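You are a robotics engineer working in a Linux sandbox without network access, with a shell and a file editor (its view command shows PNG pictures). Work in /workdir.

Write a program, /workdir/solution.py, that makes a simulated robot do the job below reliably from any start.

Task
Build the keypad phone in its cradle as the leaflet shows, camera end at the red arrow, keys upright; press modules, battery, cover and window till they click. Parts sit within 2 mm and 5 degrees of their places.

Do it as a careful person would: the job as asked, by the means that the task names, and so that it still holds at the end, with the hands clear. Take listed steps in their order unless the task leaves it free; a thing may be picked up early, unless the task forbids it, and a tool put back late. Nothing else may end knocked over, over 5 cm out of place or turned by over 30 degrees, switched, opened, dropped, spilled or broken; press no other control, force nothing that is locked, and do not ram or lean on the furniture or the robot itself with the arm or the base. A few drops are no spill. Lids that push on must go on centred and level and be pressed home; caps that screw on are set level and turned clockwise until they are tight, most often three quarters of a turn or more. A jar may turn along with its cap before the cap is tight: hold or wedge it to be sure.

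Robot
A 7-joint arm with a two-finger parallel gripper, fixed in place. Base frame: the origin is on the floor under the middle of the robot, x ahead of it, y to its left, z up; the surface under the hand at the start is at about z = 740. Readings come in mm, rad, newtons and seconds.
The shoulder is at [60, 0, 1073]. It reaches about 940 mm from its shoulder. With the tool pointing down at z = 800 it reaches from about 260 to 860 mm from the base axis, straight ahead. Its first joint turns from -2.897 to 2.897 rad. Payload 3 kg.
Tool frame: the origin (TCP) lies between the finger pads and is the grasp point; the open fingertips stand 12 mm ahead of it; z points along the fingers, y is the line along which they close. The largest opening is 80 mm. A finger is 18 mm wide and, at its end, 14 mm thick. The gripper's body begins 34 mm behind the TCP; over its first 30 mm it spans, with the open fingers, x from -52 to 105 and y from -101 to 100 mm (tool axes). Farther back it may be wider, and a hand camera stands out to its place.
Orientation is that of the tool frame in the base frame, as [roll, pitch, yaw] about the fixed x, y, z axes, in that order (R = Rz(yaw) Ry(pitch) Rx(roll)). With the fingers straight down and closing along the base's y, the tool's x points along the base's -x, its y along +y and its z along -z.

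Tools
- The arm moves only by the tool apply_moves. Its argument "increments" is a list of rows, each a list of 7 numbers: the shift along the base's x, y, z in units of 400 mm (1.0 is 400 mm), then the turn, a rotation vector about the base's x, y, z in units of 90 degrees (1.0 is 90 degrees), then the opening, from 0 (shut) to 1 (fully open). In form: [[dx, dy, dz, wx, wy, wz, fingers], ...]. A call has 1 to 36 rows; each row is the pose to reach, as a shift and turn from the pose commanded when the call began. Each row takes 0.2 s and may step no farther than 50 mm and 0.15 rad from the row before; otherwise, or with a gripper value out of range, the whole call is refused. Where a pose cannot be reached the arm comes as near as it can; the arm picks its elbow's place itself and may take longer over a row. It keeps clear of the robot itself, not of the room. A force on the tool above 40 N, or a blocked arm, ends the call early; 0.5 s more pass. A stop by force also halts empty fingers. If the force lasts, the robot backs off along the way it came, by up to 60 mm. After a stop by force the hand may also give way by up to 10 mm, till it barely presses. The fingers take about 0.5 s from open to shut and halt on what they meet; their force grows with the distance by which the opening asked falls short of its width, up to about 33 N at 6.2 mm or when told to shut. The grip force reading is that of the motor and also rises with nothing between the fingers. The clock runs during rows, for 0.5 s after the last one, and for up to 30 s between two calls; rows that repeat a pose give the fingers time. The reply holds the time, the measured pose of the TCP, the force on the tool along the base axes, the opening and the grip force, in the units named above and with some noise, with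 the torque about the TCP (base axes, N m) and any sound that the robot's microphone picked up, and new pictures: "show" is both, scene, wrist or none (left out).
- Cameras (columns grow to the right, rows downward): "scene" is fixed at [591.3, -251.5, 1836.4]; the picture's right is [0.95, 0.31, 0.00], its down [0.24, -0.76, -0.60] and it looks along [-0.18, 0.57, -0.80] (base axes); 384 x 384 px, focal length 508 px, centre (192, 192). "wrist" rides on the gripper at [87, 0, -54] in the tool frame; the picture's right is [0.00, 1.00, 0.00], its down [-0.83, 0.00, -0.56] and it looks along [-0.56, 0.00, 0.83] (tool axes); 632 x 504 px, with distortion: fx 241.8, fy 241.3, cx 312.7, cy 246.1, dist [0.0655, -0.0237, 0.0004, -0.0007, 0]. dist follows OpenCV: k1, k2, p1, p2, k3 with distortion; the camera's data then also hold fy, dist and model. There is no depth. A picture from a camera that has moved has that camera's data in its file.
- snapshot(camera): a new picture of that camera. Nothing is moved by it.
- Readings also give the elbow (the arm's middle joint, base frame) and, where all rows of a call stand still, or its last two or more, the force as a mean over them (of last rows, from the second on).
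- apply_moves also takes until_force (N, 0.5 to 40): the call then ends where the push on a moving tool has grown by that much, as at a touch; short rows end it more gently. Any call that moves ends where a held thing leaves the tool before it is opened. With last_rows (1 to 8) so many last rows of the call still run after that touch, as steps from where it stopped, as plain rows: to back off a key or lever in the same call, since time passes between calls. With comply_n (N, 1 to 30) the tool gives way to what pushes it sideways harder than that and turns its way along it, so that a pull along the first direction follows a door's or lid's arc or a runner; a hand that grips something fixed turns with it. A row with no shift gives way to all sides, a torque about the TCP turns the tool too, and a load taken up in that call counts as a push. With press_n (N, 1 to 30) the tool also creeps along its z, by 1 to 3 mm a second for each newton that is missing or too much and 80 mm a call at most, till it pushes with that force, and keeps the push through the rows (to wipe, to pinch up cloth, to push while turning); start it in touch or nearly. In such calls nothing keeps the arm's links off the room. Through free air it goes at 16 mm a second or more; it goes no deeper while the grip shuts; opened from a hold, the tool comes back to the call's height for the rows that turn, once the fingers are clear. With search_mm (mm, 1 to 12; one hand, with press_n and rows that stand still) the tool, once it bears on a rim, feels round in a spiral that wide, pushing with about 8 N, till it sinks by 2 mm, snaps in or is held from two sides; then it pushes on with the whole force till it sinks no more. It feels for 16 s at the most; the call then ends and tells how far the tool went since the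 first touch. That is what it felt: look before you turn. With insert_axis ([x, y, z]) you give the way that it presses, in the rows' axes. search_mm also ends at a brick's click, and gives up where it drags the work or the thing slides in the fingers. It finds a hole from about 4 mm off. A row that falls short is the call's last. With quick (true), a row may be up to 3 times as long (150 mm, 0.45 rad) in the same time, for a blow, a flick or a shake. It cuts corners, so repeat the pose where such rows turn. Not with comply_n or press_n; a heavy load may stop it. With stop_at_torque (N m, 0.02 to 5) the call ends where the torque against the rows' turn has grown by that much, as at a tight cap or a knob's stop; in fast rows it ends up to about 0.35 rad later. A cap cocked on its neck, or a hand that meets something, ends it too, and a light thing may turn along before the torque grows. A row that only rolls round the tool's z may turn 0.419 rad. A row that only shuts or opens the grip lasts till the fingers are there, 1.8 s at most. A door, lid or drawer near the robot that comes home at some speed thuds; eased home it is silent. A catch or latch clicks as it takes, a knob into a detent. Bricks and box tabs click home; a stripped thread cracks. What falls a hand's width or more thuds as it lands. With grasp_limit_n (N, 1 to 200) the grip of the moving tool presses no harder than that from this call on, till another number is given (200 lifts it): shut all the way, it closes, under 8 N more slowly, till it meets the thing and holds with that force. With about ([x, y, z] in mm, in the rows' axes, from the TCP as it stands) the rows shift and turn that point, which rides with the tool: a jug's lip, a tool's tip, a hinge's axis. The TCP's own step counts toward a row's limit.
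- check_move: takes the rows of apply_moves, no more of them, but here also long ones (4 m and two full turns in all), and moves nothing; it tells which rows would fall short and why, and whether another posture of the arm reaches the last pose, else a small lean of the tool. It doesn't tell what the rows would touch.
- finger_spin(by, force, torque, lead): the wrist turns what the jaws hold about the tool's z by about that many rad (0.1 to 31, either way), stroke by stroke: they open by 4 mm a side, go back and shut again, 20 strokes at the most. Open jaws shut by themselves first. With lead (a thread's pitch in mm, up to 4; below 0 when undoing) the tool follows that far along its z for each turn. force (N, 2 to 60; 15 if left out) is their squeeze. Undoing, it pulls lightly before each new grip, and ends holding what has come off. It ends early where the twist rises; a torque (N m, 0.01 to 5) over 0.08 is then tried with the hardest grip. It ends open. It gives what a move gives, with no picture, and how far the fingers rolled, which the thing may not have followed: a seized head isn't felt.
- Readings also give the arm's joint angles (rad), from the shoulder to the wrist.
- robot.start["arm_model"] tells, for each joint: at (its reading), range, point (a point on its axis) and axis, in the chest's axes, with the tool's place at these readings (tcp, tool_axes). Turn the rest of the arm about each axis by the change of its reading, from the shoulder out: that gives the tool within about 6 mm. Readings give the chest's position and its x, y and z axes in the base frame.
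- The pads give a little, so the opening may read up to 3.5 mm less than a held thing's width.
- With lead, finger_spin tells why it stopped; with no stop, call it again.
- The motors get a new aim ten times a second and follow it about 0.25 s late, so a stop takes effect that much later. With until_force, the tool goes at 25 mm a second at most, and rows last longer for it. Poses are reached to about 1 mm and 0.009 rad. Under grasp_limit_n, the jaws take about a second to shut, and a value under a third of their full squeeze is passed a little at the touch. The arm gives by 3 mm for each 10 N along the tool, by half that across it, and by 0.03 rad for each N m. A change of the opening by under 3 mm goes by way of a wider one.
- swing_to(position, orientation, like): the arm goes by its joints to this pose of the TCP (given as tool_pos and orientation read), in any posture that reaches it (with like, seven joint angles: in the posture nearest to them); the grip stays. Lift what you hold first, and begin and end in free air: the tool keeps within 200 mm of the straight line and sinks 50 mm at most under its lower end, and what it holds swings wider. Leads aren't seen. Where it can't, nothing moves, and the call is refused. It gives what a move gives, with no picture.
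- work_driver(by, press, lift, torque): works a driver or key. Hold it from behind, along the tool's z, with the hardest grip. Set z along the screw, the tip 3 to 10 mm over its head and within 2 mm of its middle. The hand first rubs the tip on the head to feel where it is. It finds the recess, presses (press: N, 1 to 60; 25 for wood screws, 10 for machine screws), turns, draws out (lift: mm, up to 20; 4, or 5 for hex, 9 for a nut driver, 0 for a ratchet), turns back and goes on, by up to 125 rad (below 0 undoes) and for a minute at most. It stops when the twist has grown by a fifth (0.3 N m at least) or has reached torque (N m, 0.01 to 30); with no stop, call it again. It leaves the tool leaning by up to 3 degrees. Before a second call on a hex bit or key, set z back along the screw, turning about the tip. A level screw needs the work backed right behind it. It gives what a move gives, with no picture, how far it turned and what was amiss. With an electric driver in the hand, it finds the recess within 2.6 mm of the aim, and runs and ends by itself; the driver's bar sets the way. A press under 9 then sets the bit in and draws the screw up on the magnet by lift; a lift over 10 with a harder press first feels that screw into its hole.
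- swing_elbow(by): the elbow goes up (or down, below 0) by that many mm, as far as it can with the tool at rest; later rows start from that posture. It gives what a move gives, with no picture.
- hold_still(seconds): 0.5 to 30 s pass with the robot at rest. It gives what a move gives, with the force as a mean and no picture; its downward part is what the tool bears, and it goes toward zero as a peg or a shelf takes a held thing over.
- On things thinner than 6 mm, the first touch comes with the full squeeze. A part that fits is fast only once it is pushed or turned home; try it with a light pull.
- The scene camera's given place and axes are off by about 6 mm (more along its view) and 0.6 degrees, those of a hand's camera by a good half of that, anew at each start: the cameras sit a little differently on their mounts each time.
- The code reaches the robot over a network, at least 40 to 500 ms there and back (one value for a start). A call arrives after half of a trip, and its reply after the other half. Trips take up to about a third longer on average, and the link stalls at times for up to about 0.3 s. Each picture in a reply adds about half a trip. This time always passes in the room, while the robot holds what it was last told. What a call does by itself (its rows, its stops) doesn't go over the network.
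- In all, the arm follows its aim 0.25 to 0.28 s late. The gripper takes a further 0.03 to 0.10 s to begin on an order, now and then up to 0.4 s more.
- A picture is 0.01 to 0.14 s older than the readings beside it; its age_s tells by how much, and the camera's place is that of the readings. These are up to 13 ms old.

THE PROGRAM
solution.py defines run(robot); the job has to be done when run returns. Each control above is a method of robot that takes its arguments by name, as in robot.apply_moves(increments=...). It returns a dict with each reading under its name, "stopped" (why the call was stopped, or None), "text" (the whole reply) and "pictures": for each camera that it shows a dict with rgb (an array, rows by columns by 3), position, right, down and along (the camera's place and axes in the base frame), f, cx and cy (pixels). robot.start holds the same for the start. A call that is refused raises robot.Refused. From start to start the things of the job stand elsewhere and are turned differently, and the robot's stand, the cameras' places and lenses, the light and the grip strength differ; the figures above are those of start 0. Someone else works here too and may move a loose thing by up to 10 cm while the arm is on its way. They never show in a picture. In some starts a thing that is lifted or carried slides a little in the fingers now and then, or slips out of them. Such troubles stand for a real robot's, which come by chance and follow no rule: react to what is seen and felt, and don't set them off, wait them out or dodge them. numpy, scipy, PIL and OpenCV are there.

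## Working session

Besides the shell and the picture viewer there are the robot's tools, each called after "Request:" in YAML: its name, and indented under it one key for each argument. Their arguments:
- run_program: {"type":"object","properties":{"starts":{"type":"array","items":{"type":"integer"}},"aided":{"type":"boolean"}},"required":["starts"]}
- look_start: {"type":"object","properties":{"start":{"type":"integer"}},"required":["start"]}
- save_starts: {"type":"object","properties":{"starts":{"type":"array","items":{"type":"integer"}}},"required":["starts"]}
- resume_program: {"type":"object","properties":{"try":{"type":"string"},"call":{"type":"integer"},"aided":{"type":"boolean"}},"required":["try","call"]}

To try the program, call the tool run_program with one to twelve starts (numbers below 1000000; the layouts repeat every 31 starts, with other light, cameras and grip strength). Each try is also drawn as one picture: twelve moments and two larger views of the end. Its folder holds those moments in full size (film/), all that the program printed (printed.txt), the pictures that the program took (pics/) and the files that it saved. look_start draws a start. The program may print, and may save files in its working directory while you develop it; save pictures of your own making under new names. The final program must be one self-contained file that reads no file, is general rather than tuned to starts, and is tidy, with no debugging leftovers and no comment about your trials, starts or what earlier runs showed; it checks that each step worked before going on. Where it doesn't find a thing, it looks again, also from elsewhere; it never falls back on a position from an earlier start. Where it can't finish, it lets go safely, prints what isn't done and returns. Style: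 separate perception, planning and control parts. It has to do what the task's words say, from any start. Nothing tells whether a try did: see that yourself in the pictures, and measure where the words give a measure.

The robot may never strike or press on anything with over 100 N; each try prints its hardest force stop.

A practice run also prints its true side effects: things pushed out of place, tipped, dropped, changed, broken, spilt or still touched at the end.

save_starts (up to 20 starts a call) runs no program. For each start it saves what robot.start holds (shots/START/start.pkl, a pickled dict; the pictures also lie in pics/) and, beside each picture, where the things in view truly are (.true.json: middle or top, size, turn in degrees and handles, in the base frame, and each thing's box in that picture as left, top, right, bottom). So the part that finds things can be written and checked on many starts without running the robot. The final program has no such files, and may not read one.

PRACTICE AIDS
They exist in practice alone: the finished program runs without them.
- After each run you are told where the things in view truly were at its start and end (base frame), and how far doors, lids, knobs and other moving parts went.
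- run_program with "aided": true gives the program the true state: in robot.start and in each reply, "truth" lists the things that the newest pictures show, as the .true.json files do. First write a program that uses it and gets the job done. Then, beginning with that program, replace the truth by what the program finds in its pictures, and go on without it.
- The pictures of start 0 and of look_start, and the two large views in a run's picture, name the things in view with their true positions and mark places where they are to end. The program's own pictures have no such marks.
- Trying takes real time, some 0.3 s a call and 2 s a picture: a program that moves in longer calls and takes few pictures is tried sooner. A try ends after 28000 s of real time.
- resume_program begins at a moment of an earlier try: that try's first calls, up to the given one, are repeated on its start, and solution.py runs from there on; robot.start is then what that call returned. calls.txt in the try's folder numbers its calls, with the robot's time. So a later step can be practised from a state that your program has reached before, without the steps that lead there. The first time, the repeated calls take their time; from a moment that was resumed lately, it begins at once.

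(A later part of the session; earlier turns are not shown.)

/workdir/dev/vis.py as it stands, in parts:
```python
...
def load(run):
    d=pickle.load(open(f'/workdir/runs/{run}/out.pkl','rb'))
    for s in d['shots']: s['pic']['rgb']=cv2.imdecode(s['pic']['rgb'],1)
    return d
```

```bash
cd /workdir; ls; ls src dev runs; cat src/a_geometry.py src/b_models.py
```

```text
dev
pics
runs
shots
solution.py
src
start0
view
dev:
ba.py
base.py
ex1.py
ex2.py
ex3.py
ex4.py
ex5.py
ex6.py
ex7.py
fits.pkl
lib.py
summ.py
summ2.py
t1.py
vis.py

runs:
002_start1
004_start10
005_start10
006_start10
007_start10
008_start10
009_start10
010_start0
010_start10
010_start18
010_start29
010_start4
010_start7

src:
a_geometry.py
b_models.py
c_perception.py
"""Assembles the keypad phone in its cradle, in the order of the leaflet.

Parts: geometry helpers, shape models, perception, planning, control, and the job itself.
Lengths are in mm, angles in rad; poses are 4 x 4 matrices in the base frame.
"""
from collections import namedtuple

import cv2
import numpy as np
from scipy.spatial.transform import Rotation

# ======================================================================================
# Geometry
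# ======================================================================================

UP = np.array([0.0, 0.0, 1.0])
deg = np.radians


def frame(position=(0, 0, 0), turn=(0, 0, 0)):
    """The pose with this position and this rotation (a vector or a matrix)."""
    turn = np.asarray(turn, float)
    pose = np.eye(4)
    pose[:3, :3] = turn if turn.ndim == 2 else cv2.Rodrigues(turn)[0]
    pose[:3, 3] = position
    return pose


def level(position, yaw):
    return frame(position, (0, 0, yaw))


def inverse(pose):
    return frame(-pose[:3, :3].T @ pose[:3, 3], pose[:3, :3].T)


def carry(pose, points):
    return np.asarray(points, float) @ pose[:3, :3].T + pose[:3, 3]


def shifted(pose, by):
    return frame(pose[:3, 3] + by, pose[:3, :3])


def raised(pose, by):
    return shifted(pose, by * UP)


def turn_of(matrix):
    return Rotation.from_matrix(matrix[:3, :3]).as_rotvec()


def offset(pose, reference):
    """Shift and turn of a pose from a reference, in the reference's axes."""
    relative = inverse(reference) @ pose
    return np.r_[relative[:3, 3], turn_of(relative)]


def yaw_of(pose):
    return np.arctan2(pose[1, 0], pose[0, 0])


def tilt_of(pose):
    return np.arccos(np.clip(abs(pose[2, 2]), 0, 1))


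def wrap(angle):
    return (angle + np.pi) % (2 * np.pi) - np.pi


def heading(angle):
    return np.array([np.cos(angle), np.sin(angle), 0.0])


def bearing(point):
    return np.arctan2(point[1], point[0])


Box = namedtuple("Box", "pose low high")


def box_corners(box):
    return carry(box.pose, [[x, y, z] for x in (box.low[0], box.high[0])
                            for y in (box.low[1], box.high[1]) for z in (box.low[2], box.high[2])])


def hidden_by(box, eye, points):
    """Which of the points the box hides from the eye."""
    back = inverse(box.pose)
    start = carry(back, eye)
    ray = carry(back, points) - start
    ray = np.where(np.abs(ray) < 1e-9, 1e-9, ray)
    a, b = (np.asarray(box.low) - start) / ray, (np.asarray(box.high) - start) / ray
    enter, leave = np.minimum(a, b).max(-1), np.maximum(a, b).min(-1)
    return (enter < leave) & (enter < 0.998) & (leave > 0)


# ======================================================================================
# Shape models
# ======================================================================================
# A part's frame lies in the middle of its underside, with y towards the phone's camera end.

WHITE, PALE, STEEL = (1.2, 1.2, 1.2), (1.0, 1.0, 1.0), (0.8, 0.8, 0.82)
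SHADE, BLACK, CREAM = (0.45, 0.45, 0.45), (0.25, 0.26, 0.28), (1.1, 1.08, 0.95)
RED, GREEN, BLUE = (0.95, 0.2, 0.2), (0.24, 0.55, 0.32), (0.18, 0.27, 0.6)
ORANGE, YELLOW, PINK = (1.0, 0.5, 0.16), (1.12, 0.95, 0.15), (0.8, 0.52, 0.62)

BRIGHT, DARK, ANY = (1, 1, 1), (-1, -1, -1), (0, 0, 0)
REDDER, GREENER, BLUER = (2, -1, -1), (-1, 2, -1), (-1, 0, 1)
WARMER, LESS_RED, LESS_GREEN = (1, 0, -1), (-2, 1, 1), (1, -2, 1)

# A rounded rectangle seen from above.  z: height of its upper edge; step: how far it stands
# above (+) or lies below (-) what is around it; contrast: how its colour differs from that
# (None: no usable edge); colour: relative to the parts boards' grey (None: see-through).
Face = namedtuple("Face", "x y width length radius z step colour contrast")


def outline(face, spacing):
    """Points along the edge of a face, with their outward normals."""
    a, b, r = face.width / 2, face.length / 2, face.radius
    points, normals = [], []
    for nx, ny, half, out in ((1, 0, b, a), (-1, 0, b, a), (0, 1, a, b), (0, -1, a, b)):
        span = half - max(r, 0.7)
        count = int(np.ceil(2 * span / spacing)) if span > 0.2 else 0
        for i in range(count):
            along = span * ((2 * i + 1) / count - 1)
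            points.append((nx * out + abs(ny) * along, ny * out + abs(nx) * along))
            normals.append((nx, ny))
    arcs = int(r * np.pi / 2 / spacing + 0.5) if r >= 2 else 0
    for i in range(4 * arcs):
        n = heading((i + 0.5) * np.pi / 2 / arcs)[:2]
        points.append(np.sign(n) * (a - r, b - r) + r * n)
        normals.append(n)
    return np.reshape(points, (-1, 2)) + (face.x, face.y), np.reshape(normals, (-1, 2))


class Shape:
    """What a thing looks like: its faces, and the edge points taken from them."""

    def __init__(self, name, size, faces, symmetry=1, walls=()):
        self.name, self.size, self.faces = name, np.array(size, float), faces
        self.symmetry, self.walls = symmetry, walls
        spacing = float(np.clip(max(size) / 40, 1.0, 2.5))
        rows = []
        for index, face in enumerate(faces):
            if face.contrast is not None:
                for p, n in zip(*outline(face, spacing)):
                    rows.append([*p, face.z, *n, 0, face.step, *face.contrast, index])
        rows = np.array(rows, float)
        self.points, self.normals, self.steps = rows[:, :3], rows[:, 3:6], rows[:, 6]
        self.contrasts = rows[:, 7:10] / np.maximum(np.linalg.norm(rows[:, 7:10], axis=1), 1e-9)[:, None]
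        self.face_of = rows[:, 10].astype(int)
        self.face_z = float(np.median(self.points[:, 2]))

    def box(self, pose, margin=0.0):
        half = self.size[:2] / 2 + margin
        return Box(pose, (*-half, 0.0), (*half, self.size[2]))


def pocket(y, width, length):
    return Face(0, y, width, length, 0, 3.0, -1.5, (0.24, 0.24, 0.26), WARMER)


CRADLE = Shape("cradle", (84, 160, 18), [
    Face(0, 0, 84, 160, 4, 12, 12, CREAM, BRIGHT),
    Face(0, 71.5, 7, 6, 2, 12, 0, RED, None),
    Face(0, 53, 42, 4, 0, 12, 0, (1.0, 0.65, 0.6), None)])
SHELL = Shape("back shell", (56, 124, 8), [
    Face(0, 0, 56, 124, 7, 8, 8, BLUE, BLUER),
    pocket(49, 12.8, 12.8), pocket(29, 26.8, 15.8), pocket(11, 15.8, 8.8),
    pocket(-21.5, 34.8, 46.8), pocket(-53, 28.8, 9.8)],
    walls=[((26, -62, 0), (28, 62, 8)), ((-28, -62, 0), (-26, 62, 8)),
           ((-28, 60, 0), (28, 62, 8)), ((-28, -62, 0), (28, -60, 8))])
CAMERA = Shape("camera", (12, 12, 5), [
    Face(0, 0, 12, 12, 0.5, 5, 5, STEEL, ANY),
    Face(0, 0, 8, 8, 0, 5, 0, ORANGE, WARMER)], symmetry=4)
PORT = Shape("charging port", (28, 9, 5), [
    Face(0, 0, 28, 9, 0.5, 5, 5, RED, ANY),
    Face(0, 0, 9, 9, 0, 5, 0, PALE, None),
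    Face(0, 0, 9, 8, 0, 5, 0, PALE, LESS_RED)], symmetry=2)
SPEAKER = Shape("loudspeaker", (26, 15, 5), [
    Face(0, 0, 26, 15, 2, 5, 5, BLACK, ANY),
    Face(0, 0, 21, 11, 3.5, 5, 0, (0.72, 0.72, 0.74), BRIGHT)], symmetry=2)
MOTOR = Shape("vibration motor", (15, 8, 5), [
    Face(0, 0, 15, 8, 1, 5, 5, YELLOW, ANY),
    Face(0, 0, 11, 4.5, 1, 5, 0, PALE, BLUER)], symmetry=2)
BATTERY = Shape("battery", (34, 46, 5), [
    Face(0, 0, 34, 46, 0.5, 5, 5, WHITE, ANY),
    Face(0, 20, 34, 6, 0, 5, 0, BLACK, DARK),
    *[Face(x, 20.5, 3.5, 4, 0, 5, 0, (1.1, 0.8, 0.3), WARMER) for x in (-6, 0, 6)],
    Face(0, -14, 23, 7, 0, 5, 0, (0.75, 0.75, 0.75), None)])
BOARD = Shape("main board", (51, 119, 3.5), [
    Face(0, 0, 51, 119, 4, 1.2, 1.2, GREEN, GREENER),
    Face(0, -26, 50, 66, 1.5, 3.5, 2.3, WHITE, BRIGHT),
    Face(0, -26, 47, 63, 0, 3.5, -2.3, GREEN, DARK),
    Face(0, 29, 45, 39, 1, 3.2, 2, STEEL, BRIGHT),
    Face(0, 29, 43, 37, 0, 3.2, -2, GREEN, DARK),
    *[Face(x, y, 5, 5, 2.5, 1.4, 0, PALE, LESS_GREEN) for x in (-14, 0, 14) for y in (-2, -17, -28, -39, -50)]])
DISPLAY = Shape("display", (42, 36, 6), [
    Face(0, 0, 42, 36, 0.5, 6, 6, PALE, ANY),
    Face(0, 0, 38, 32, 0, 6, 0, BLACK, DARK)], symmetry=2)
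EARPIECE = Shape("earpiece", (16, 6, 5), [
    Face(0, 0, 16, 6, 1, 5, 5, (1.0, 0.42, 0.17), ANY),
    Face(0, 0, 11, 3, 1, 5, 0, BLACK, BLUER)], symmetry=2)
CALL_KEYS = Shape("call keypad", (46, 16, 9), [
    Face(0, 0, 46, 16, 1, 5, 5, BLACK, DARK),
    Face(-14, 0, 13, 14, 2, 9, 0, (0.22, 0.66, 0.28), GREENER),
    Face(0, 0, 13, 14, 2, 9, 0, (0.9, 0.9, 0.92), BRIGHT),
    Face(14, 0, 13, 14, 2, 9, 0, RED, REDDER)])
NUMBER_KEYS = Shape("number keypad", (46, 45, 9), [
    Face(0, 0, 46, 45, 1, 5, 5, BLACK, DARK),
    *[Face(x, y, 13, 10, 2, 9, 0, (1.1, 1.1, 1.08), BRIGHT) for x in (-14, 0, 14) for y in (-16.5, -5.5, 5.5, 16.5)]])
COVER = Shape("front cover", (56, 124, 8.3), [
    Face(0, 0, 56, 124, 7, 8.3, 8.3, (0.95, 0.98, 1.05), ANY),
    Face(0, 29, 38, 32, 0, 8.3, -1.5, SHADE, DARK),
    Face(0, 29, 31, 25, 0, 0, 0, None, None),
    Face(0, -25, 43, 62, 0, 8.3, -1.5, SHADE, DARK),
    Face(0, -25, 36, 55, 0, 0, 0, None, None),
    Face(0, 54, 12, 2.4, 1, 8.3, 0, BLACK, DARK)])
WINDOW = Shape("screen window", (44, 38, 2), [
    Face(0, 0, 44, 38, 1, 2, 2, (0.18, 0.19, 0.2), DARK),
    Face(0, 0, 38, 32, 0, 2, 0, None, BRIGHT)], symmetry=2)
```

```bash
cd /workdir; cat src/c_perception.py; cat dev/lib.py dev/base.py dev/t1.py
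```

```text
# ======================================================================================
# Perception
# ======================================================================================

# Where the hand camera is said to sit in the tool frame; its true seat is calibrated at each start.
CAMERA_SEAT = frame((86.6, 0, -53.65), [[0, -0.82688, -0.56238], [1, 0, 0], [0, -0.56238, 0.82688]])
TIP = 12.0                  # the fingertips stand this far ahead of the TCP
FINGER_WIDTH, FINGER_THICKNESS = 18.0, 14.0


def finger_boxes(tool, gap, margin=0.0):
    """The two fingertips and the shanks behind them."""
    boxes = []
    for side in (0, np.pi):
        pose = tool @ level((0, 0, 0), side)
        half, inner = FINGER_WIDTH / 2 + margin, gap / 2
        boxes.append(Box(pose, (-half, inner - margin, -7), (half, inner + FINGER_THICKNESS + margin, TIP + margin)))
        boxes.append(Box(pose, (-half - 2, inner + 5, -22), (half + 2, inner + 25, -5)))
        boxes.append(Box(pose, (-half - 3, inner + 12, -40), (half + 3, inner + 29, -22)))
    return boxes


class Mount:
    """How the hand camera sits off its given place, and the colour of the light."""

    def __init__(self):
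        self.error = np.eye(4)
        self.tint = np.ones(3)


class View:
    """A picture of the hand camera with all that is needed to project into it."""

    def __init__(self, picture, gap, mount):
        self.rgb, self.gap, self.mount = picture["rgb"], gap, mount
        axes = np.column_stack([picture[k] for k in ("right", "down", "along")])
        self.given = frame(picture["position"], Rotation.from_matrix(axes).as_matrix())
        self.tool = self.given @ inverse(CAMERA_SEAT)
        self.focal = np.array([picture["f"], picture.get("fy", picture["f"])])
        self.centre = np.array([picture["cx"], picture["cy"]])
        self.distortion = picture.get("dist", np.zeros(5))
        self.blockers = finger_boxes(self.tool, gap, 0.7) + [Box(self.tool, (-55, -105, -64), (45, 105, -35))]

    @property
    def camera(self):
        return self.given @ self.mount.error

    def project(self, points):
        p = carry(inverse(self.camera), points)
        depth = np.maximum(p[..., 2], 1e-3)
        x, y = np.clip(p[..., 0] / depth, -1.6, 1.6), np.clip(p[..., 1] / depth, -1.3, 1.3)
        k1, k2, p1, p2, k3 = self.distortion
        r2 = x * x + y * y
        k = 1 + r2 * (k1 + r2 * (k2 + r2 * k3))
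        bent = np.stack([x * k + 2 * p1 * x * y + p2 * (r2 + 2 * x * x),
                         y * k + p1 * (r2 + 2 * y * y) + 2 * p2 * x * y], -1)
        return bent * self.focal + self.centre

    def sees(self, points, blockers=()):
        pixels = self.project(points)
        rows, columns = self.rgb.shape[:2]
        seen = ((pixels > 3) & (pixels < (columns - 4, rows - 45))).all(-1)
        eye = self.camera[:3, 3]
        for box in [*self.blockers, *blockers]:
            seen &= ~hidden_by(box, eye, points)
        return seen

    def sample(self, pixels):
        """White-balanced colours at these pixels (an array of rows by columns by 2)."""
        pixels = pixels.astype(np.float32)
        colours = cv2.remap(self.rgb.astype(np.float32), pixels[..., 0], pixels[..., 1], cv2.INTER_CUBIC)
        return colours / self.mount.tint.astype(np.float32)


# A thing whose pose is being fitted.  prior and spread: where it is expected, and how surely
# (shifts and turns in its own axes).
class Body:
    def __init__(self, shape, pose, spread, prior=None):
        self.shape, self.pose = shape, pose
        self.prior = pose if prior is None else prior
        self.spread = np.array(spread, float)
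        self.match = 0.0


LYING = (10, 10, 6, 0.02, 0.02, 0.3)
LOOSE = (10, 10, 6, 0.15, 0.15, 0.3)
Edges = namedtuple("Edges", "index points across target weight expected")


def find_edges(view, body, reach, blockers=()):
    """Looks up to `reach` pixels to either side of each of the body's visible edge points."""
    shape, pose = body.shape, body.pose
    eye = carry(inverse(pose), view.camera[:3, 3])
    wall_seen = np.sum((eye - shape.points) * shape.normals, 1) * shape.steps > 0
    foot = shape.points - np.abs(shape.steps)[:, None] * UP
    tangent = np.cross(UP, shape.normals)
    top_px = view.project(carry(pose, shape.points))
    along = view.project(carry(pose, shape.points + 0.1 * tangent)) - top_px
    along /= np.maximum(np.linalg.norm(along, axis=1), 1e-9)[:, None]
    across = np.c_[along[:, 1], -along[:, 0]]
    outward = view.project(carry(pose, shape.points + 0.1 * shape.normals)) - top_px
    across *= np.sign(np.sum(across * outward, 1))[:, None]
    wall_px = np.abs(np.sum((view.project(carry(pose, foot)) - top_px) * across, 1))

    # A coloured wall ends at its foot; a grey one gives two edges, of use only where they coincide.
    by_hue = (np.abs(shape.contrasts.sum(1)) < 0.1) & shape.contrasts.any(1)
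    points = np.where((wall_seen & by_hue)[:, None], foot, shape.points)
    slim = wall_seen & ~by_hue & (wall_px < 0.8)
    points = np.where(slim[:, None], (foot + shape.points) / 2, points)
    usable = ~wall_seen | by_hue | slim
    usable &= view.sees(carry(pose, points), [*blockers, *(Box(pose, *wall) for wall in shape.walls)]) \
        if not shape.walls else view.sees(carry(pose, points + 0.3 * (shape.steps > 0)[:, None] * shape.normals),
                                          [*blockers, *(Box(pose, *wall) for wall in shape.walls)])
    index = np.flatnonzero(usable)
    points, across, along = points[index], across[index], along[index]
    if not len(index):
        return Edges(index, points, across, np.zeros(0), np.zeros(0), 0)

    pixels = view.project(carry(pose, points))
    steps = np.arange(-reach - 1, reach + 1.01, 0.25)
    line = pixels[:, None] + steps[None, :, None] * across[:, None]
    profile = view.sample(np.concatenate([line - along[:, None], line, line + along[:, None]]))
    profile = profile.reshape(3, len(index), -1, 3).mean(0)
    fall = (profile[:, :-6] - profile[:, 6:]) / (profile.mean((1, 2))[:, None, None] + 40)
    contrasts = shape.contrasts[index]
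    response = np.where(contrasts.any(1)[:, None], np.einsum("nsc,nc->ns", fall, contrasts),
                        np.linalg.norm(fall, axis=2))
    middle, places = response[:, 1:-1], steps[4:-4]
    peaks = (middle >= response[:, :-2]) & (middle > response[:, 2:]) & (middle > 0.035)
    rating = np.where(peaks, middle * np.exp(-0.5 * (places / (0.6 * reach)) ** 2), 0)
    best, rows = rating.argmax(1), np.arange(len(index))
    before, peak, after = (response[rows, best + k] for k in range(3))
    place = places[best] + 0.125 * (before - after) / np.minimum(before - 2 * peak + after, -1e-9)
    weight = np.where(peaks[rows, best], np.minimum(peak / 0.2, 1), 0)
    target = np.sum(pixels * across, 1) + np.where(weight > 0, place, 0)
    return Edges(index, points, across, target, weight, len(index))


def edge_errors(view, body, edges):
    """Distances in pixels from the model's edges to those found, and how they change with each point's place."""
    world = carry(body.pose, edges.points)
    moved = view.project(world[None] + 0.01 * np.vstack([np.zeros(3), np.eye(3)])[:, None])
    values = np.sum(moved * edges.across, 2)
    return values[0] - edges.target, (values[1:] - values[0]).T / 0.01, world


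def fit(bodies, views, reaches=(5, 3, 2, 1.5), blockers=(), calibrate=False):
    """Moves the bodies (and, to calibrate, the camera on its mount) till their edges lie on those in the views."""
    mount, size = views[0].mount, 6 * len(bodies) + 6
    mount_spread = np.array([6, 6, 10, 0.012, 0.012, 0.012]) if calibrate else np.full(6, 1e-9)
    for reach in reaches:
        found = [(i, view, find_edges(view, body, reach, blockers)) for i, body in enumerate(bodies) for view in views]
        found = [item for item in found if item[2].expected]
        for _ in range(3):
            normal, gradient = np.zeros((size, size)), np.zeros(size)
            for i, view, edges in found:
                body, camera = bodies[i], view.camera
                error, slope, world = edge_errors(view, body, edges)
                jacobian = np.hstack([
                    slope @ body.pose[:3, :3], np.cross(world - body.pose[:3, 3], slope) @ body.pose[:3, :3],
                    -slope @ camera[:3, :3], -np.cross(world - camera[:3, 3], slope) @ camera[:3, :3]])
                weight = edges.weight / (1 + (error / (0.25 * reach)) ** 2) / 0.7 ** 2
                slots = np.r_[6 * i:6 * i + 6, size - 6:size]
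                normal[np.ix_(slots, slots)] += jacobian.T @ (weight[:, None] * jacobian)
                gradient[slots] += jacobian.T @ (weight * error)
            spread = np.concatenate([body.spread for body in bodies] + [mount_spread])
            drift = np.concatenate([offset(body.pose, body.prior) for body in bodies]
                                   + [offset(mount.error, np.eye(4)) * calibrate])
            step = -np.linalg.solve(normal + np.diag(spread ** -2.0), gradient + drift / spread ** 2)
            for i, body in enumerate(bodies):
                body.pose = body.pose @ frame(step[6 * i:6 * i + 3], step[6 * i + 3:6 * i + 6])
            if calibrate:
                mount.error = mount.error @ frame(step[-6:-3], step[-3:])
    for i, body in enumerate(bodies):
        mine = [(view, edges) for k, view, edges in found if k == i]
        hits = sum(np.sum((np.abs(edge_errors(view, body, edges)[0]) < 0.7) & (edges.weight > 0))
                   for view, edges in mine)
        body.match = hits / max(sum(edges.expected for _, edges in mine), 0.15 * len(body.shape.points))
    return bodies


import glob,sys,pickle
sys.path.insert(0,'/workdir/dev')
for f in sorted(glob.glob('/workdir/src/[a-z]_*.py')): exec(compile(open(f).read(),f,'exec'))
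import vis
from vis import save,grid,load
np.set_printoptions(precision=2,suppress=True,linewidth=160)
NAMES={'back shell':SHELL,'main board':BOARD,'number keypad':NUMBER_KEYS,'call keypad':CALL_KEYS,'charging port':PORT,'flat battery':BATTERY,'vibration motor':MOTOR,'loudspeaker':SPEAKER,'square camera':CAMERA,'display':DISPLAY,'earpiece':EARPIECE,'front cover':COVER,'screen window':WINDOW}
def true_pose(t): return level([*t['centre'][:2],t['foot_top_z'][0]+(0 if t['tilt']==0 else 3)],deg(t['yaw']))
def overlay(view,bodies,zoom=4,pad=12,size=None,reach=1.5,blockers=()):
    px=np.vstack([view.project(box_corners(b.shape.box(b.pose))) for b in bodies])
    lo=np.maximum(px.min(0)-pad,0).astype(int); hi=np.minimum(px.max(0)+pad,(632,504)).astype(int)
    if (hi-lo).min()<4: return np.zeros((10,10,3),np.uint8)
    if size: zoom=size/max(hi-lo)
    im=cv2.resize(view.rgb[lo[1]:hi[1],lo[0]:hi[0]],None,fx=zoom,fy=zoom,interpolation=cv2.INTER_CUBIC)
    for b in bodies:
        e=find_edges(view,b,reach,blockers)
        if not e.expected: continue
        err,_,w=edge_errors(view,b,e)
        for q,er,wt in zip(view.project(w),err,e.weight):
            c=(255,0,255) if wt==0 else (0,255,255) if abs(er)<0.7 else (255,0,0)
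            cv2.circle(im,tuple(((q-lo+0.5)*zoom-0.5).round().astype(int).tolist()),1,c,-1)
    return im
def flat(view,pose,z,w,h,s):
    u=(np.arange(int(w*s))-(int(w*s)-1)/2)/s; v=-(np.arange(int(h*s))-(int(h*s)-1)/2)/s
    P=carry(pose,np.stack(np.broadcast_arrays(u[None,:],v[:,None],z),-1))
    q=view.project(P).astype(np.float32)
    return cv2.remap(view.rgb,q[...,0],q[...,1],cv2.INTER_CUBIC)
import numpy as np, cv2, pickle, time
from scipy.spatial.transform import Rotation as Rot

CAM_AT=np.array([87.,0,-54]); 
def down_pose(yaw, lean=0.0):
    """tool pointing down, tool x along heading yaw (rad); lean about tool y"""
    x=np.array([np.cos(yaw),np.sin(yaw),0]); z=np.array([0,0,-1.]); y=np.cross(z,x)
    return np.column_stack([x,y,z])@Rot.from_rotvec([0,lean,0]).as_matrix()
class Arm:
    def __init__(s,robot):
        s.r=robot; s.last=robot.start; s.sync(); s.g=min(1,s.last['finger_gap']/80); s.log=[]
    def sync(s):
        s.p=np.array(s.last['tool_pos'],float); s.R=Rot.from_euler('xyz',s.last['orientation']).as_matrix()
    @property
    def pos(s): return np.array(s.last['tool_pos'],float)
    @property
    def rot(s): return Rot.from_euler('xyz',s.last['orientation']).as_matrix()
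    def go(s,p=None,R=None,g=None,step=45,turn=0.14,hold=0,show=None,**kw):
        p=s.p if p is None else np.array(p,float); R=s.R if R is None else R
        g=s.g if g is None else g
        while True:
            d=p-s.p; w=Rot.from_matrix(R@s.R.T).as_rotvec()
            n=max(1,int(np.ceil(max(np.linalg.norm(d)/step,np.linalg.norm(w)/turn))))
            m=min(n,36-hold)
            rows=[list(d*i/n/400)+list(w*i/n/(np.pi/2))+[g] for i in range(1,m+1)]
            if m==n: rows+= [rows[-1]]*hold
            k=dict(kw)
            if show and m==n: k['show']=show
            s.last=s.r.apply_moves(increments=[[float(v) for v in r] for r in rows],**k)
            s.g=g
            if s.last['stopped'] or 'out of reach' in s.last['text']:
                print('STOP',s.last['stopped'],[l for l in s.last['text'].split('\n') if 'reach' in l]); s.sync(); return s.last
            s.p=s.p+d*m/n; s.R=Rot.from_rotvec(w*m/n).as_matrix()@s.R
            if m==n: return s.last
    def cam_to(s,c,R,**kw):
        return s.go(np.array(c)-R@CAM_AT,R,**kw)
def tr(rep,name,k=0):
    return [t for t in rep['truth'] if t['name']==name][k]
from lib import *
import time
out={}
for run in ['010_start10','010_start0','010_start4','010_start7','010_start18','010_start29']:
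    d=load(run); m=Mount()
    m.tint=np.median(d['shots'][2]['pic']['rgb'][485:495,250:380].reshape(-1,3),0); m.tint/=m.tint.mean()
    V=[View(s['pic'],s['gap'],m) for s in d['shots']]
    B={n:Body(sh,true_pose(d['truth'][n]),(1,1,0.3 if d['truth'][n]['tilt']==0 else 3,*([0.002 if d['truth'][n]['tilt']==0 else 0.1]*2),0.02)) for n,sh in NAMES.items()}
    t=time.time()
    big=[B[n] for n in('back shell','main board','display','screen window','flat battery','loudspeaker','call keypad')]
    fit(big,V[:4],(8,6,4,3,2),calibrate=True)
    print(run,offset(m.error,np.eye(4))*[1,1,1,1e3,1e3,1e3])
    fit(big,V,(8,5,3,2,1.5),calibrate=True)
    fit(list(B.values()),V,(3,2,1.5),calibrate=True)
    print(run,offset(m.error,np.eye(4))*[1,1,1,1e3,1e3,1e3],time.time()-t)
    print('   ',{n[-7:]:round(float(b.match),2) for n,b in B.items()})
    out[run]=(m.error,m.tint,{n:b.pose for n,b in B.items()})
pickle.dump(out,open('/workdir/dev/fits.pkl','wb'))
```

View /workdir/start0/pics/000_scene.png

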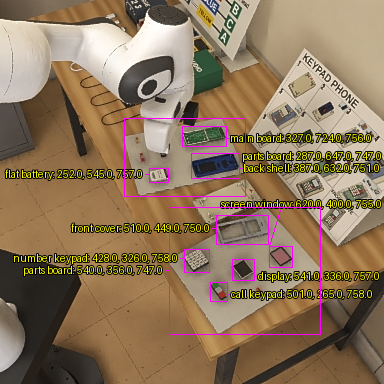

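```bash
cd /workdir; cat dev/vis.py dev/ex7.py; ls runs/010_start10 runs/010_start10/pics | head -60; ls shots/0 shots/0/pics; python3 -c "
import json;d=json.load(open('/workdir/shots/0/pics/000_scene.true.json'));print(json.dumps(d)[:6000])"
```

```text
import numpy as np, cv2, pickle
def project(pic,P):
    P=np.asarray(P,float)-np.asarray(pic['position'])
    z=P@np.asarray(pic['along']); x=P@np.asarray(pic['right'])/z; y=P@np.asarray(pic['down'])/z
    if 'dist' in pic:
        k1,k2,p1,p2,k3=pic['dist']; r2=x*x+y*y; k=1+k1*r2+k2*r2*r2+k3*r2**3
        x,y=x*k+2*p1*x*y+p2*(r2+2*x*x), y*k+p1*(r2+2*y*y)+2*p2*x*y
        bad=(z<=0)|(r2>3.2); x=np.where(bad,1e3,x)
    return np.stack([pic['cx']+pic['f']*x,pic['cy']+pic.get('fy',pic['f'])*y],-1)
def ortho(pic,c,ex,ey,w,h,s,interp=cv2.INTER_CUBIC):
    """w,h in mm, s px/mm; ey up"""
    u=(np.arange(int(w*s))-(int(w*s)-1)/2)/s; v=-(np.arange(int(h*s))-(int(h*s)-1)/2)/s
    P=np.asarray(c)+u[None,:,None]*np.asarray(ex)+v[:,None,None]*np.asarray(ey)
    q=project(pic,P).astype(np.float32)
    return cv2.remap(pic['rgb'],q[...,0],q[...,1],interp)
def axes(deg):
    y=np.radians(deg); return np.array([np.cos(y),np.sin(y),0]),np.array([-np.sin(y),np.cos(y),0])
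def save(n,im): cv2.imwrite('/workdir/view/'+n+'.png',im[...,::-1] if im.ndim==3 else im)
def grid(ims,nc):
    h=max(i.shape[0] for i in ims); w=max(i.shape[1] for i in ims)
    ims=[np.pad(i if i.ndim==3 else np.dstack([i]*3),((0,h-i.shape[0]),(0,w-i.shape[1]),(0,0))) for i in ims]
    while len(ims)%nc: ims.append(np.zeros_like(ims[0]))
    return np.vstack([np.hstack(ims[i:i+nc]) for i in range(0,len(ims),nc)])
from scipy.spatial.transform import Rotation as Rot
def corrected(p,x):
    R0=np.column_stack([p[k] for k in('right','down','along')]); q=dict(p)
    R=R0@Rot.from_rotvec(x[3:6]).as_matrix()
    q['position']=p['position']+R0@np.asarray(x[:3]); q['right'],q['down'],q['along']=R.T
    return q
X10=[-0.2471, 1.1939, 7.7411, 0.0001, 0.0008, 0.0062]
def ruled(im,w,h,s,step=10):
    im=np.ascontiguousarray(im)
    H,W=im.shape[:2]
    for x in np.arange(-int(w/2/step)*step,w/2,step):
        u=int(round((W-1)/2+x*s)); cv2.line(im,(u,0),(u,8),(255,0,255),1); cv2.putText(im,'%g'%x,(u-8,20),0,0.35,(255,0,255),1)
        for y in np.arange(-int(h/2/step)*step,h/2,step):
            v=int(round((H-1)/2-y*s)); cv2.circle(im,(u,v),1,(255,0,255),-1)
    for y in np.arange(-int(h/2/step)*step,h/2,step):
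        v=int(round((H-1)/2-y*s)); cv2.putText(im,'%g'%y,(2,v+4),0,0.35,(255,0,255),1)
    return im
def avg(pics,c,yaw,w,h,s,gain=1,cut=320):
    ex,ey=axes(yaw); ims=[]
    for p in pics:
        p=dict(p); im=p['rgb'].astype(np.float32).copy(); im[cut:]=np.nan; p['rgb']=im
        a=ortho(p,c,ex,ey,w,h,s,cv2.INTER_LINEAR); a[a.sum(2)==0]=np.nan; ims.append(a)
    import warnings
    with warnings.catch_warnings():
        warnings.simplefilter('ignore')
        return ruled(np.clip(np.nan_to_num(np.nanmedian(ims,0))*gain,0,255).astype(np.uint8),w,h,s)
def load(run):
    d=pickle.load(open(f'/workdir/runs/{run}/out.pkl','rb'))
    for s in d['shots']: s['pic']['rgb']=cv2.imdecode(s['pic']['rgb'],1)
    return d
def run(robot):
    t0=time.time()
    a=Arm(robot)
    out=[]; T={}
    def note(r):
        for t in r.get('truth',[]): T[t['name']]=t
    note(robot.start)
    def shot(tag):
        r=a.go(show='wrist',hold=1); note(r); p=dict(r['pictures']['wrist']); p['rgb']=cv2.imencode('.png',p['rgb'])[1]
        out.append(dict(tag=tag,pic=p,gap=r['finger_gap'],tool_pos=r['tool_pos'],orientation=r['orientation']))
    def over(c,h,head,lean=22):
        R=down_pose(head+np.pi,np.radians(lean))
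        a.cam_to([c[0],c[1],745+h],R)
    p=robot.start['pictures']['scene']
    aim=p['position']+p['along']*(745-p['position'][2])/p['along'][2]
    head=np.arctan2(aim[1],aim[0]); r=min(np.hypot(*aim[:2]),680)
    over(r*np.array([np.cos(head),np.sin(head)]),340,head,14); shot('first')
    def ax(d): y=np.radians(d); return np.array([np.cos(y),np.sin(y),0]),np.array([-np.sin(y),np.cos(y),0])
    def board(n,off):
        ex,ey=ax(T[n]['yaw']); return np.array(T[n]['centre'])+off[0]*ex+off[1]*ey
    A=board('flat battery',(-65,85)); B=board('display',(-15,15)); mid=(A+B)/2
    d=A-B; head=np.arctan2(d[1],d[0])-np.pi/2; ex,ey=ax(np.degrees(head)-90)
    for u in (-210,0,210):
        over(mid+u*ex-30*ey,270,head,16); shot('survey')
    if CLOSE:
        for n in ['screen window','earpiece','display','call keypad','number keypad','front cover','cradle','back shell','flat battery','loudspeaker','charging port','vibration motor','square camera','main board']:
            if n=='cradle': c=mid+np.array([0,0,5]); yaw=head+np.pi; big=True
            else:
                t=T[n]; c=np.array(t['centre']); big=t['size'][1]>100
                yaw=np.radians(t['yaw'])-np.pi/2
                if np.cos(yaw-head)>0: yaw+=np.pi
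                if big and np.cos(yaw-head)>-0.8: yaw=head+np.pi
                yaw=head+np.pi+(yaw-head)%(2*np.pi)-np.pi
            R=down_pose(yaw); c[2]=760
            a.go(a.p+[0,0,max(0,810-a.p[2])])
            a.go(c-R[:,0]*(36 if big else 62)+[0,0,55 if big else 42],R); shot(n)
            if not big:
                a.go(c+[0,0,26],R); shot(n)
            if n in('earpiece','loudspeaker','charging port','vibration motor','square camera','flat battery','cradle','front cover','back shell'):
                R=down_pose(yaw+np.pi/2); a.go(c-R[:,0]*40+[0,0,55],R); shot(n)
    pickle.dump(dict(shots=out,truth=T,mid=mid),open('out.pkl','wb'))
    print(len(out),time.time()-t0)
runs/010_start10:
calls.txt
film
film.png
out.pkl
pics
printed.txt
solution.py

runs/010_start10/pics:
000_scene.json
000_scene.png
000_wrist.json
000_wrist.png
002_wrist.json
002_wrist.png
005_wrist.json
005_wrist.png
007_wrist.json
007_wrist.png
010_wrist.json
010_wrist.png
014_wrist.json
014_wrist.png
016_wrist.json
016_wrist.png
020_wrist.json
020_wrist.png
022_wrist.json
022_wrist.png
025_wrist.json
025_wrist.png
029_wrist.json
029_wrist.png
031_wrist.json
031_wrist.png
035_wrist.json
035_wrist.png
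037_wrist.json
037_wrist.png
041_wrist.json
041_wrist.png
043_wrist.json
043_wrist.png
047_wrist.json
047_wrist.png
049_wrist.json
049_wrist.png
053_wrist.json
053_wrist.png
056_wrist.json
056_wrist.png
060_wrist.json
060_wrist.png
062_wrist.json
062_wrist.png
066_wrist.json
066_wrist.png
069_wrist.json
069_wrist.png
shots/0:
pics
start.pkl

shots/0/pics:
000_scene.json
000_scene.png
000_scene.true.json
000_wrist.json
000_wrist.png
000_wrist.true.json
{"time_s": 0.0, "things": [{"name": "back shell", "centre": [387.0, 632.0, 751.0], "size": [56.0, 124.0, 13.0], "yaw": -57.0, "tilt": 0, "foot_top_z": [745.0, 758.0], "box": [191, 153, 239, 178]}, {"name": "main board", "centre": [327.0, 724.0, 756.0], "size": [51.0, 119.0, 4.0], "yaw": -57.0, "tilt": 0, "foot_top_z": [754.0, 758.0], "box": [182, 126, 226, 146]}, {"name": "number keypad", "centre": [428.0, 326.0, 758.0], "size": [46.0, 45.0, 9.0], "yaw": -40.0, "tilt": 0, "foot_top_z": [754.0, 763.0], "box": [184, 249, 209, 272]}, {"name": "call keypad", "centre": [501.0, 265.0, 758.0], "size": [46.0, 16.0, 9.0], "yaw": -40.0, "tilt": 0, "foot_top_z": [754.0, 763.0], "box": [210, 282, 227, 301]}, {"name": "charging port", "centre": [186.0, 592.0, 756.0], "size": [28.0, 9.0, 5.0], "yaw": -57.0, "tilt": 0, "foot_top_z": [754.0, 759.0]}, {"name": "flat battery", "centre": [252.0, 545.0, 757.0], "size": [34.0, 46.0, 5.0], "yaw": -57.0, "tilt": 0, "foot_top_z": [754.0, 759.0], "box": [149, 168, 168, 182]}, {"name": "loudspeaker", "centre": [237.0, 624.0, 756.0], "size": [26.0, 15.0, 5.0], "yaw": -57.0, "tilt": 0, "foot_top_z": [754.0, 759.0]}, {"name": "square camera", "centre": [199.0, 683.0, 756.0], "size": [12.0, 12.0, 5.0], "yaw": -57.0, "tilt": 0, "foot_top_z": [754.0, 759.0]}, {"name": "display", "centre": [541.0, 336.0, 757.0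], "size": [42.0, 36.0, 6.0], "yaw": -40.0, "tilt": 0, "foot_top_z": [754.0, 760.0], "box": [232, 259, 254, 280]}, {"name": "earpiece", "centre": [591.0, 294.0, 757.0], "size": [16.0, 6.0, 5.0], "yaw": -40.0, "tilt": 0, "foot_top_z": [754.0, 759.0]}, {"name": "front cover", "centre": [510.0, 449.0, 750.0], "size": [56.0, 124.0, 10.0], "yaw": -58.0, "tilt": 0, "foot_top_z": [745.0, 755.0], "box": [216, 215, 268, 244]}, {"name": "screen window", "centre": [620.0, 400.0, 755.0], "size": [44.0, 38.0, 2.0], "yaw": -40.0, "tilt": 0, "foot_top_z": [754.0, 756.0], "box": [269, 246, 292, 267]}, {"name": "parts board", "centre": [287.0, 647.0, 747.0], "size": [220.0, 300.0, 14.0], "yaw": -57.0, "tilt": 0, "foot_top_z": [740.0, 754.0], "box": [124, 118, 245, 196]}, {"name": "parts board", "centre": [540.0, 356.0, 747.0], "size": [220.0, 300.0, 14.0], "yaw": -40.0, "tilt": 0, "foot_top_z": [740.0, 754.0], "box": [169, 207, 320, 334]}]}
```

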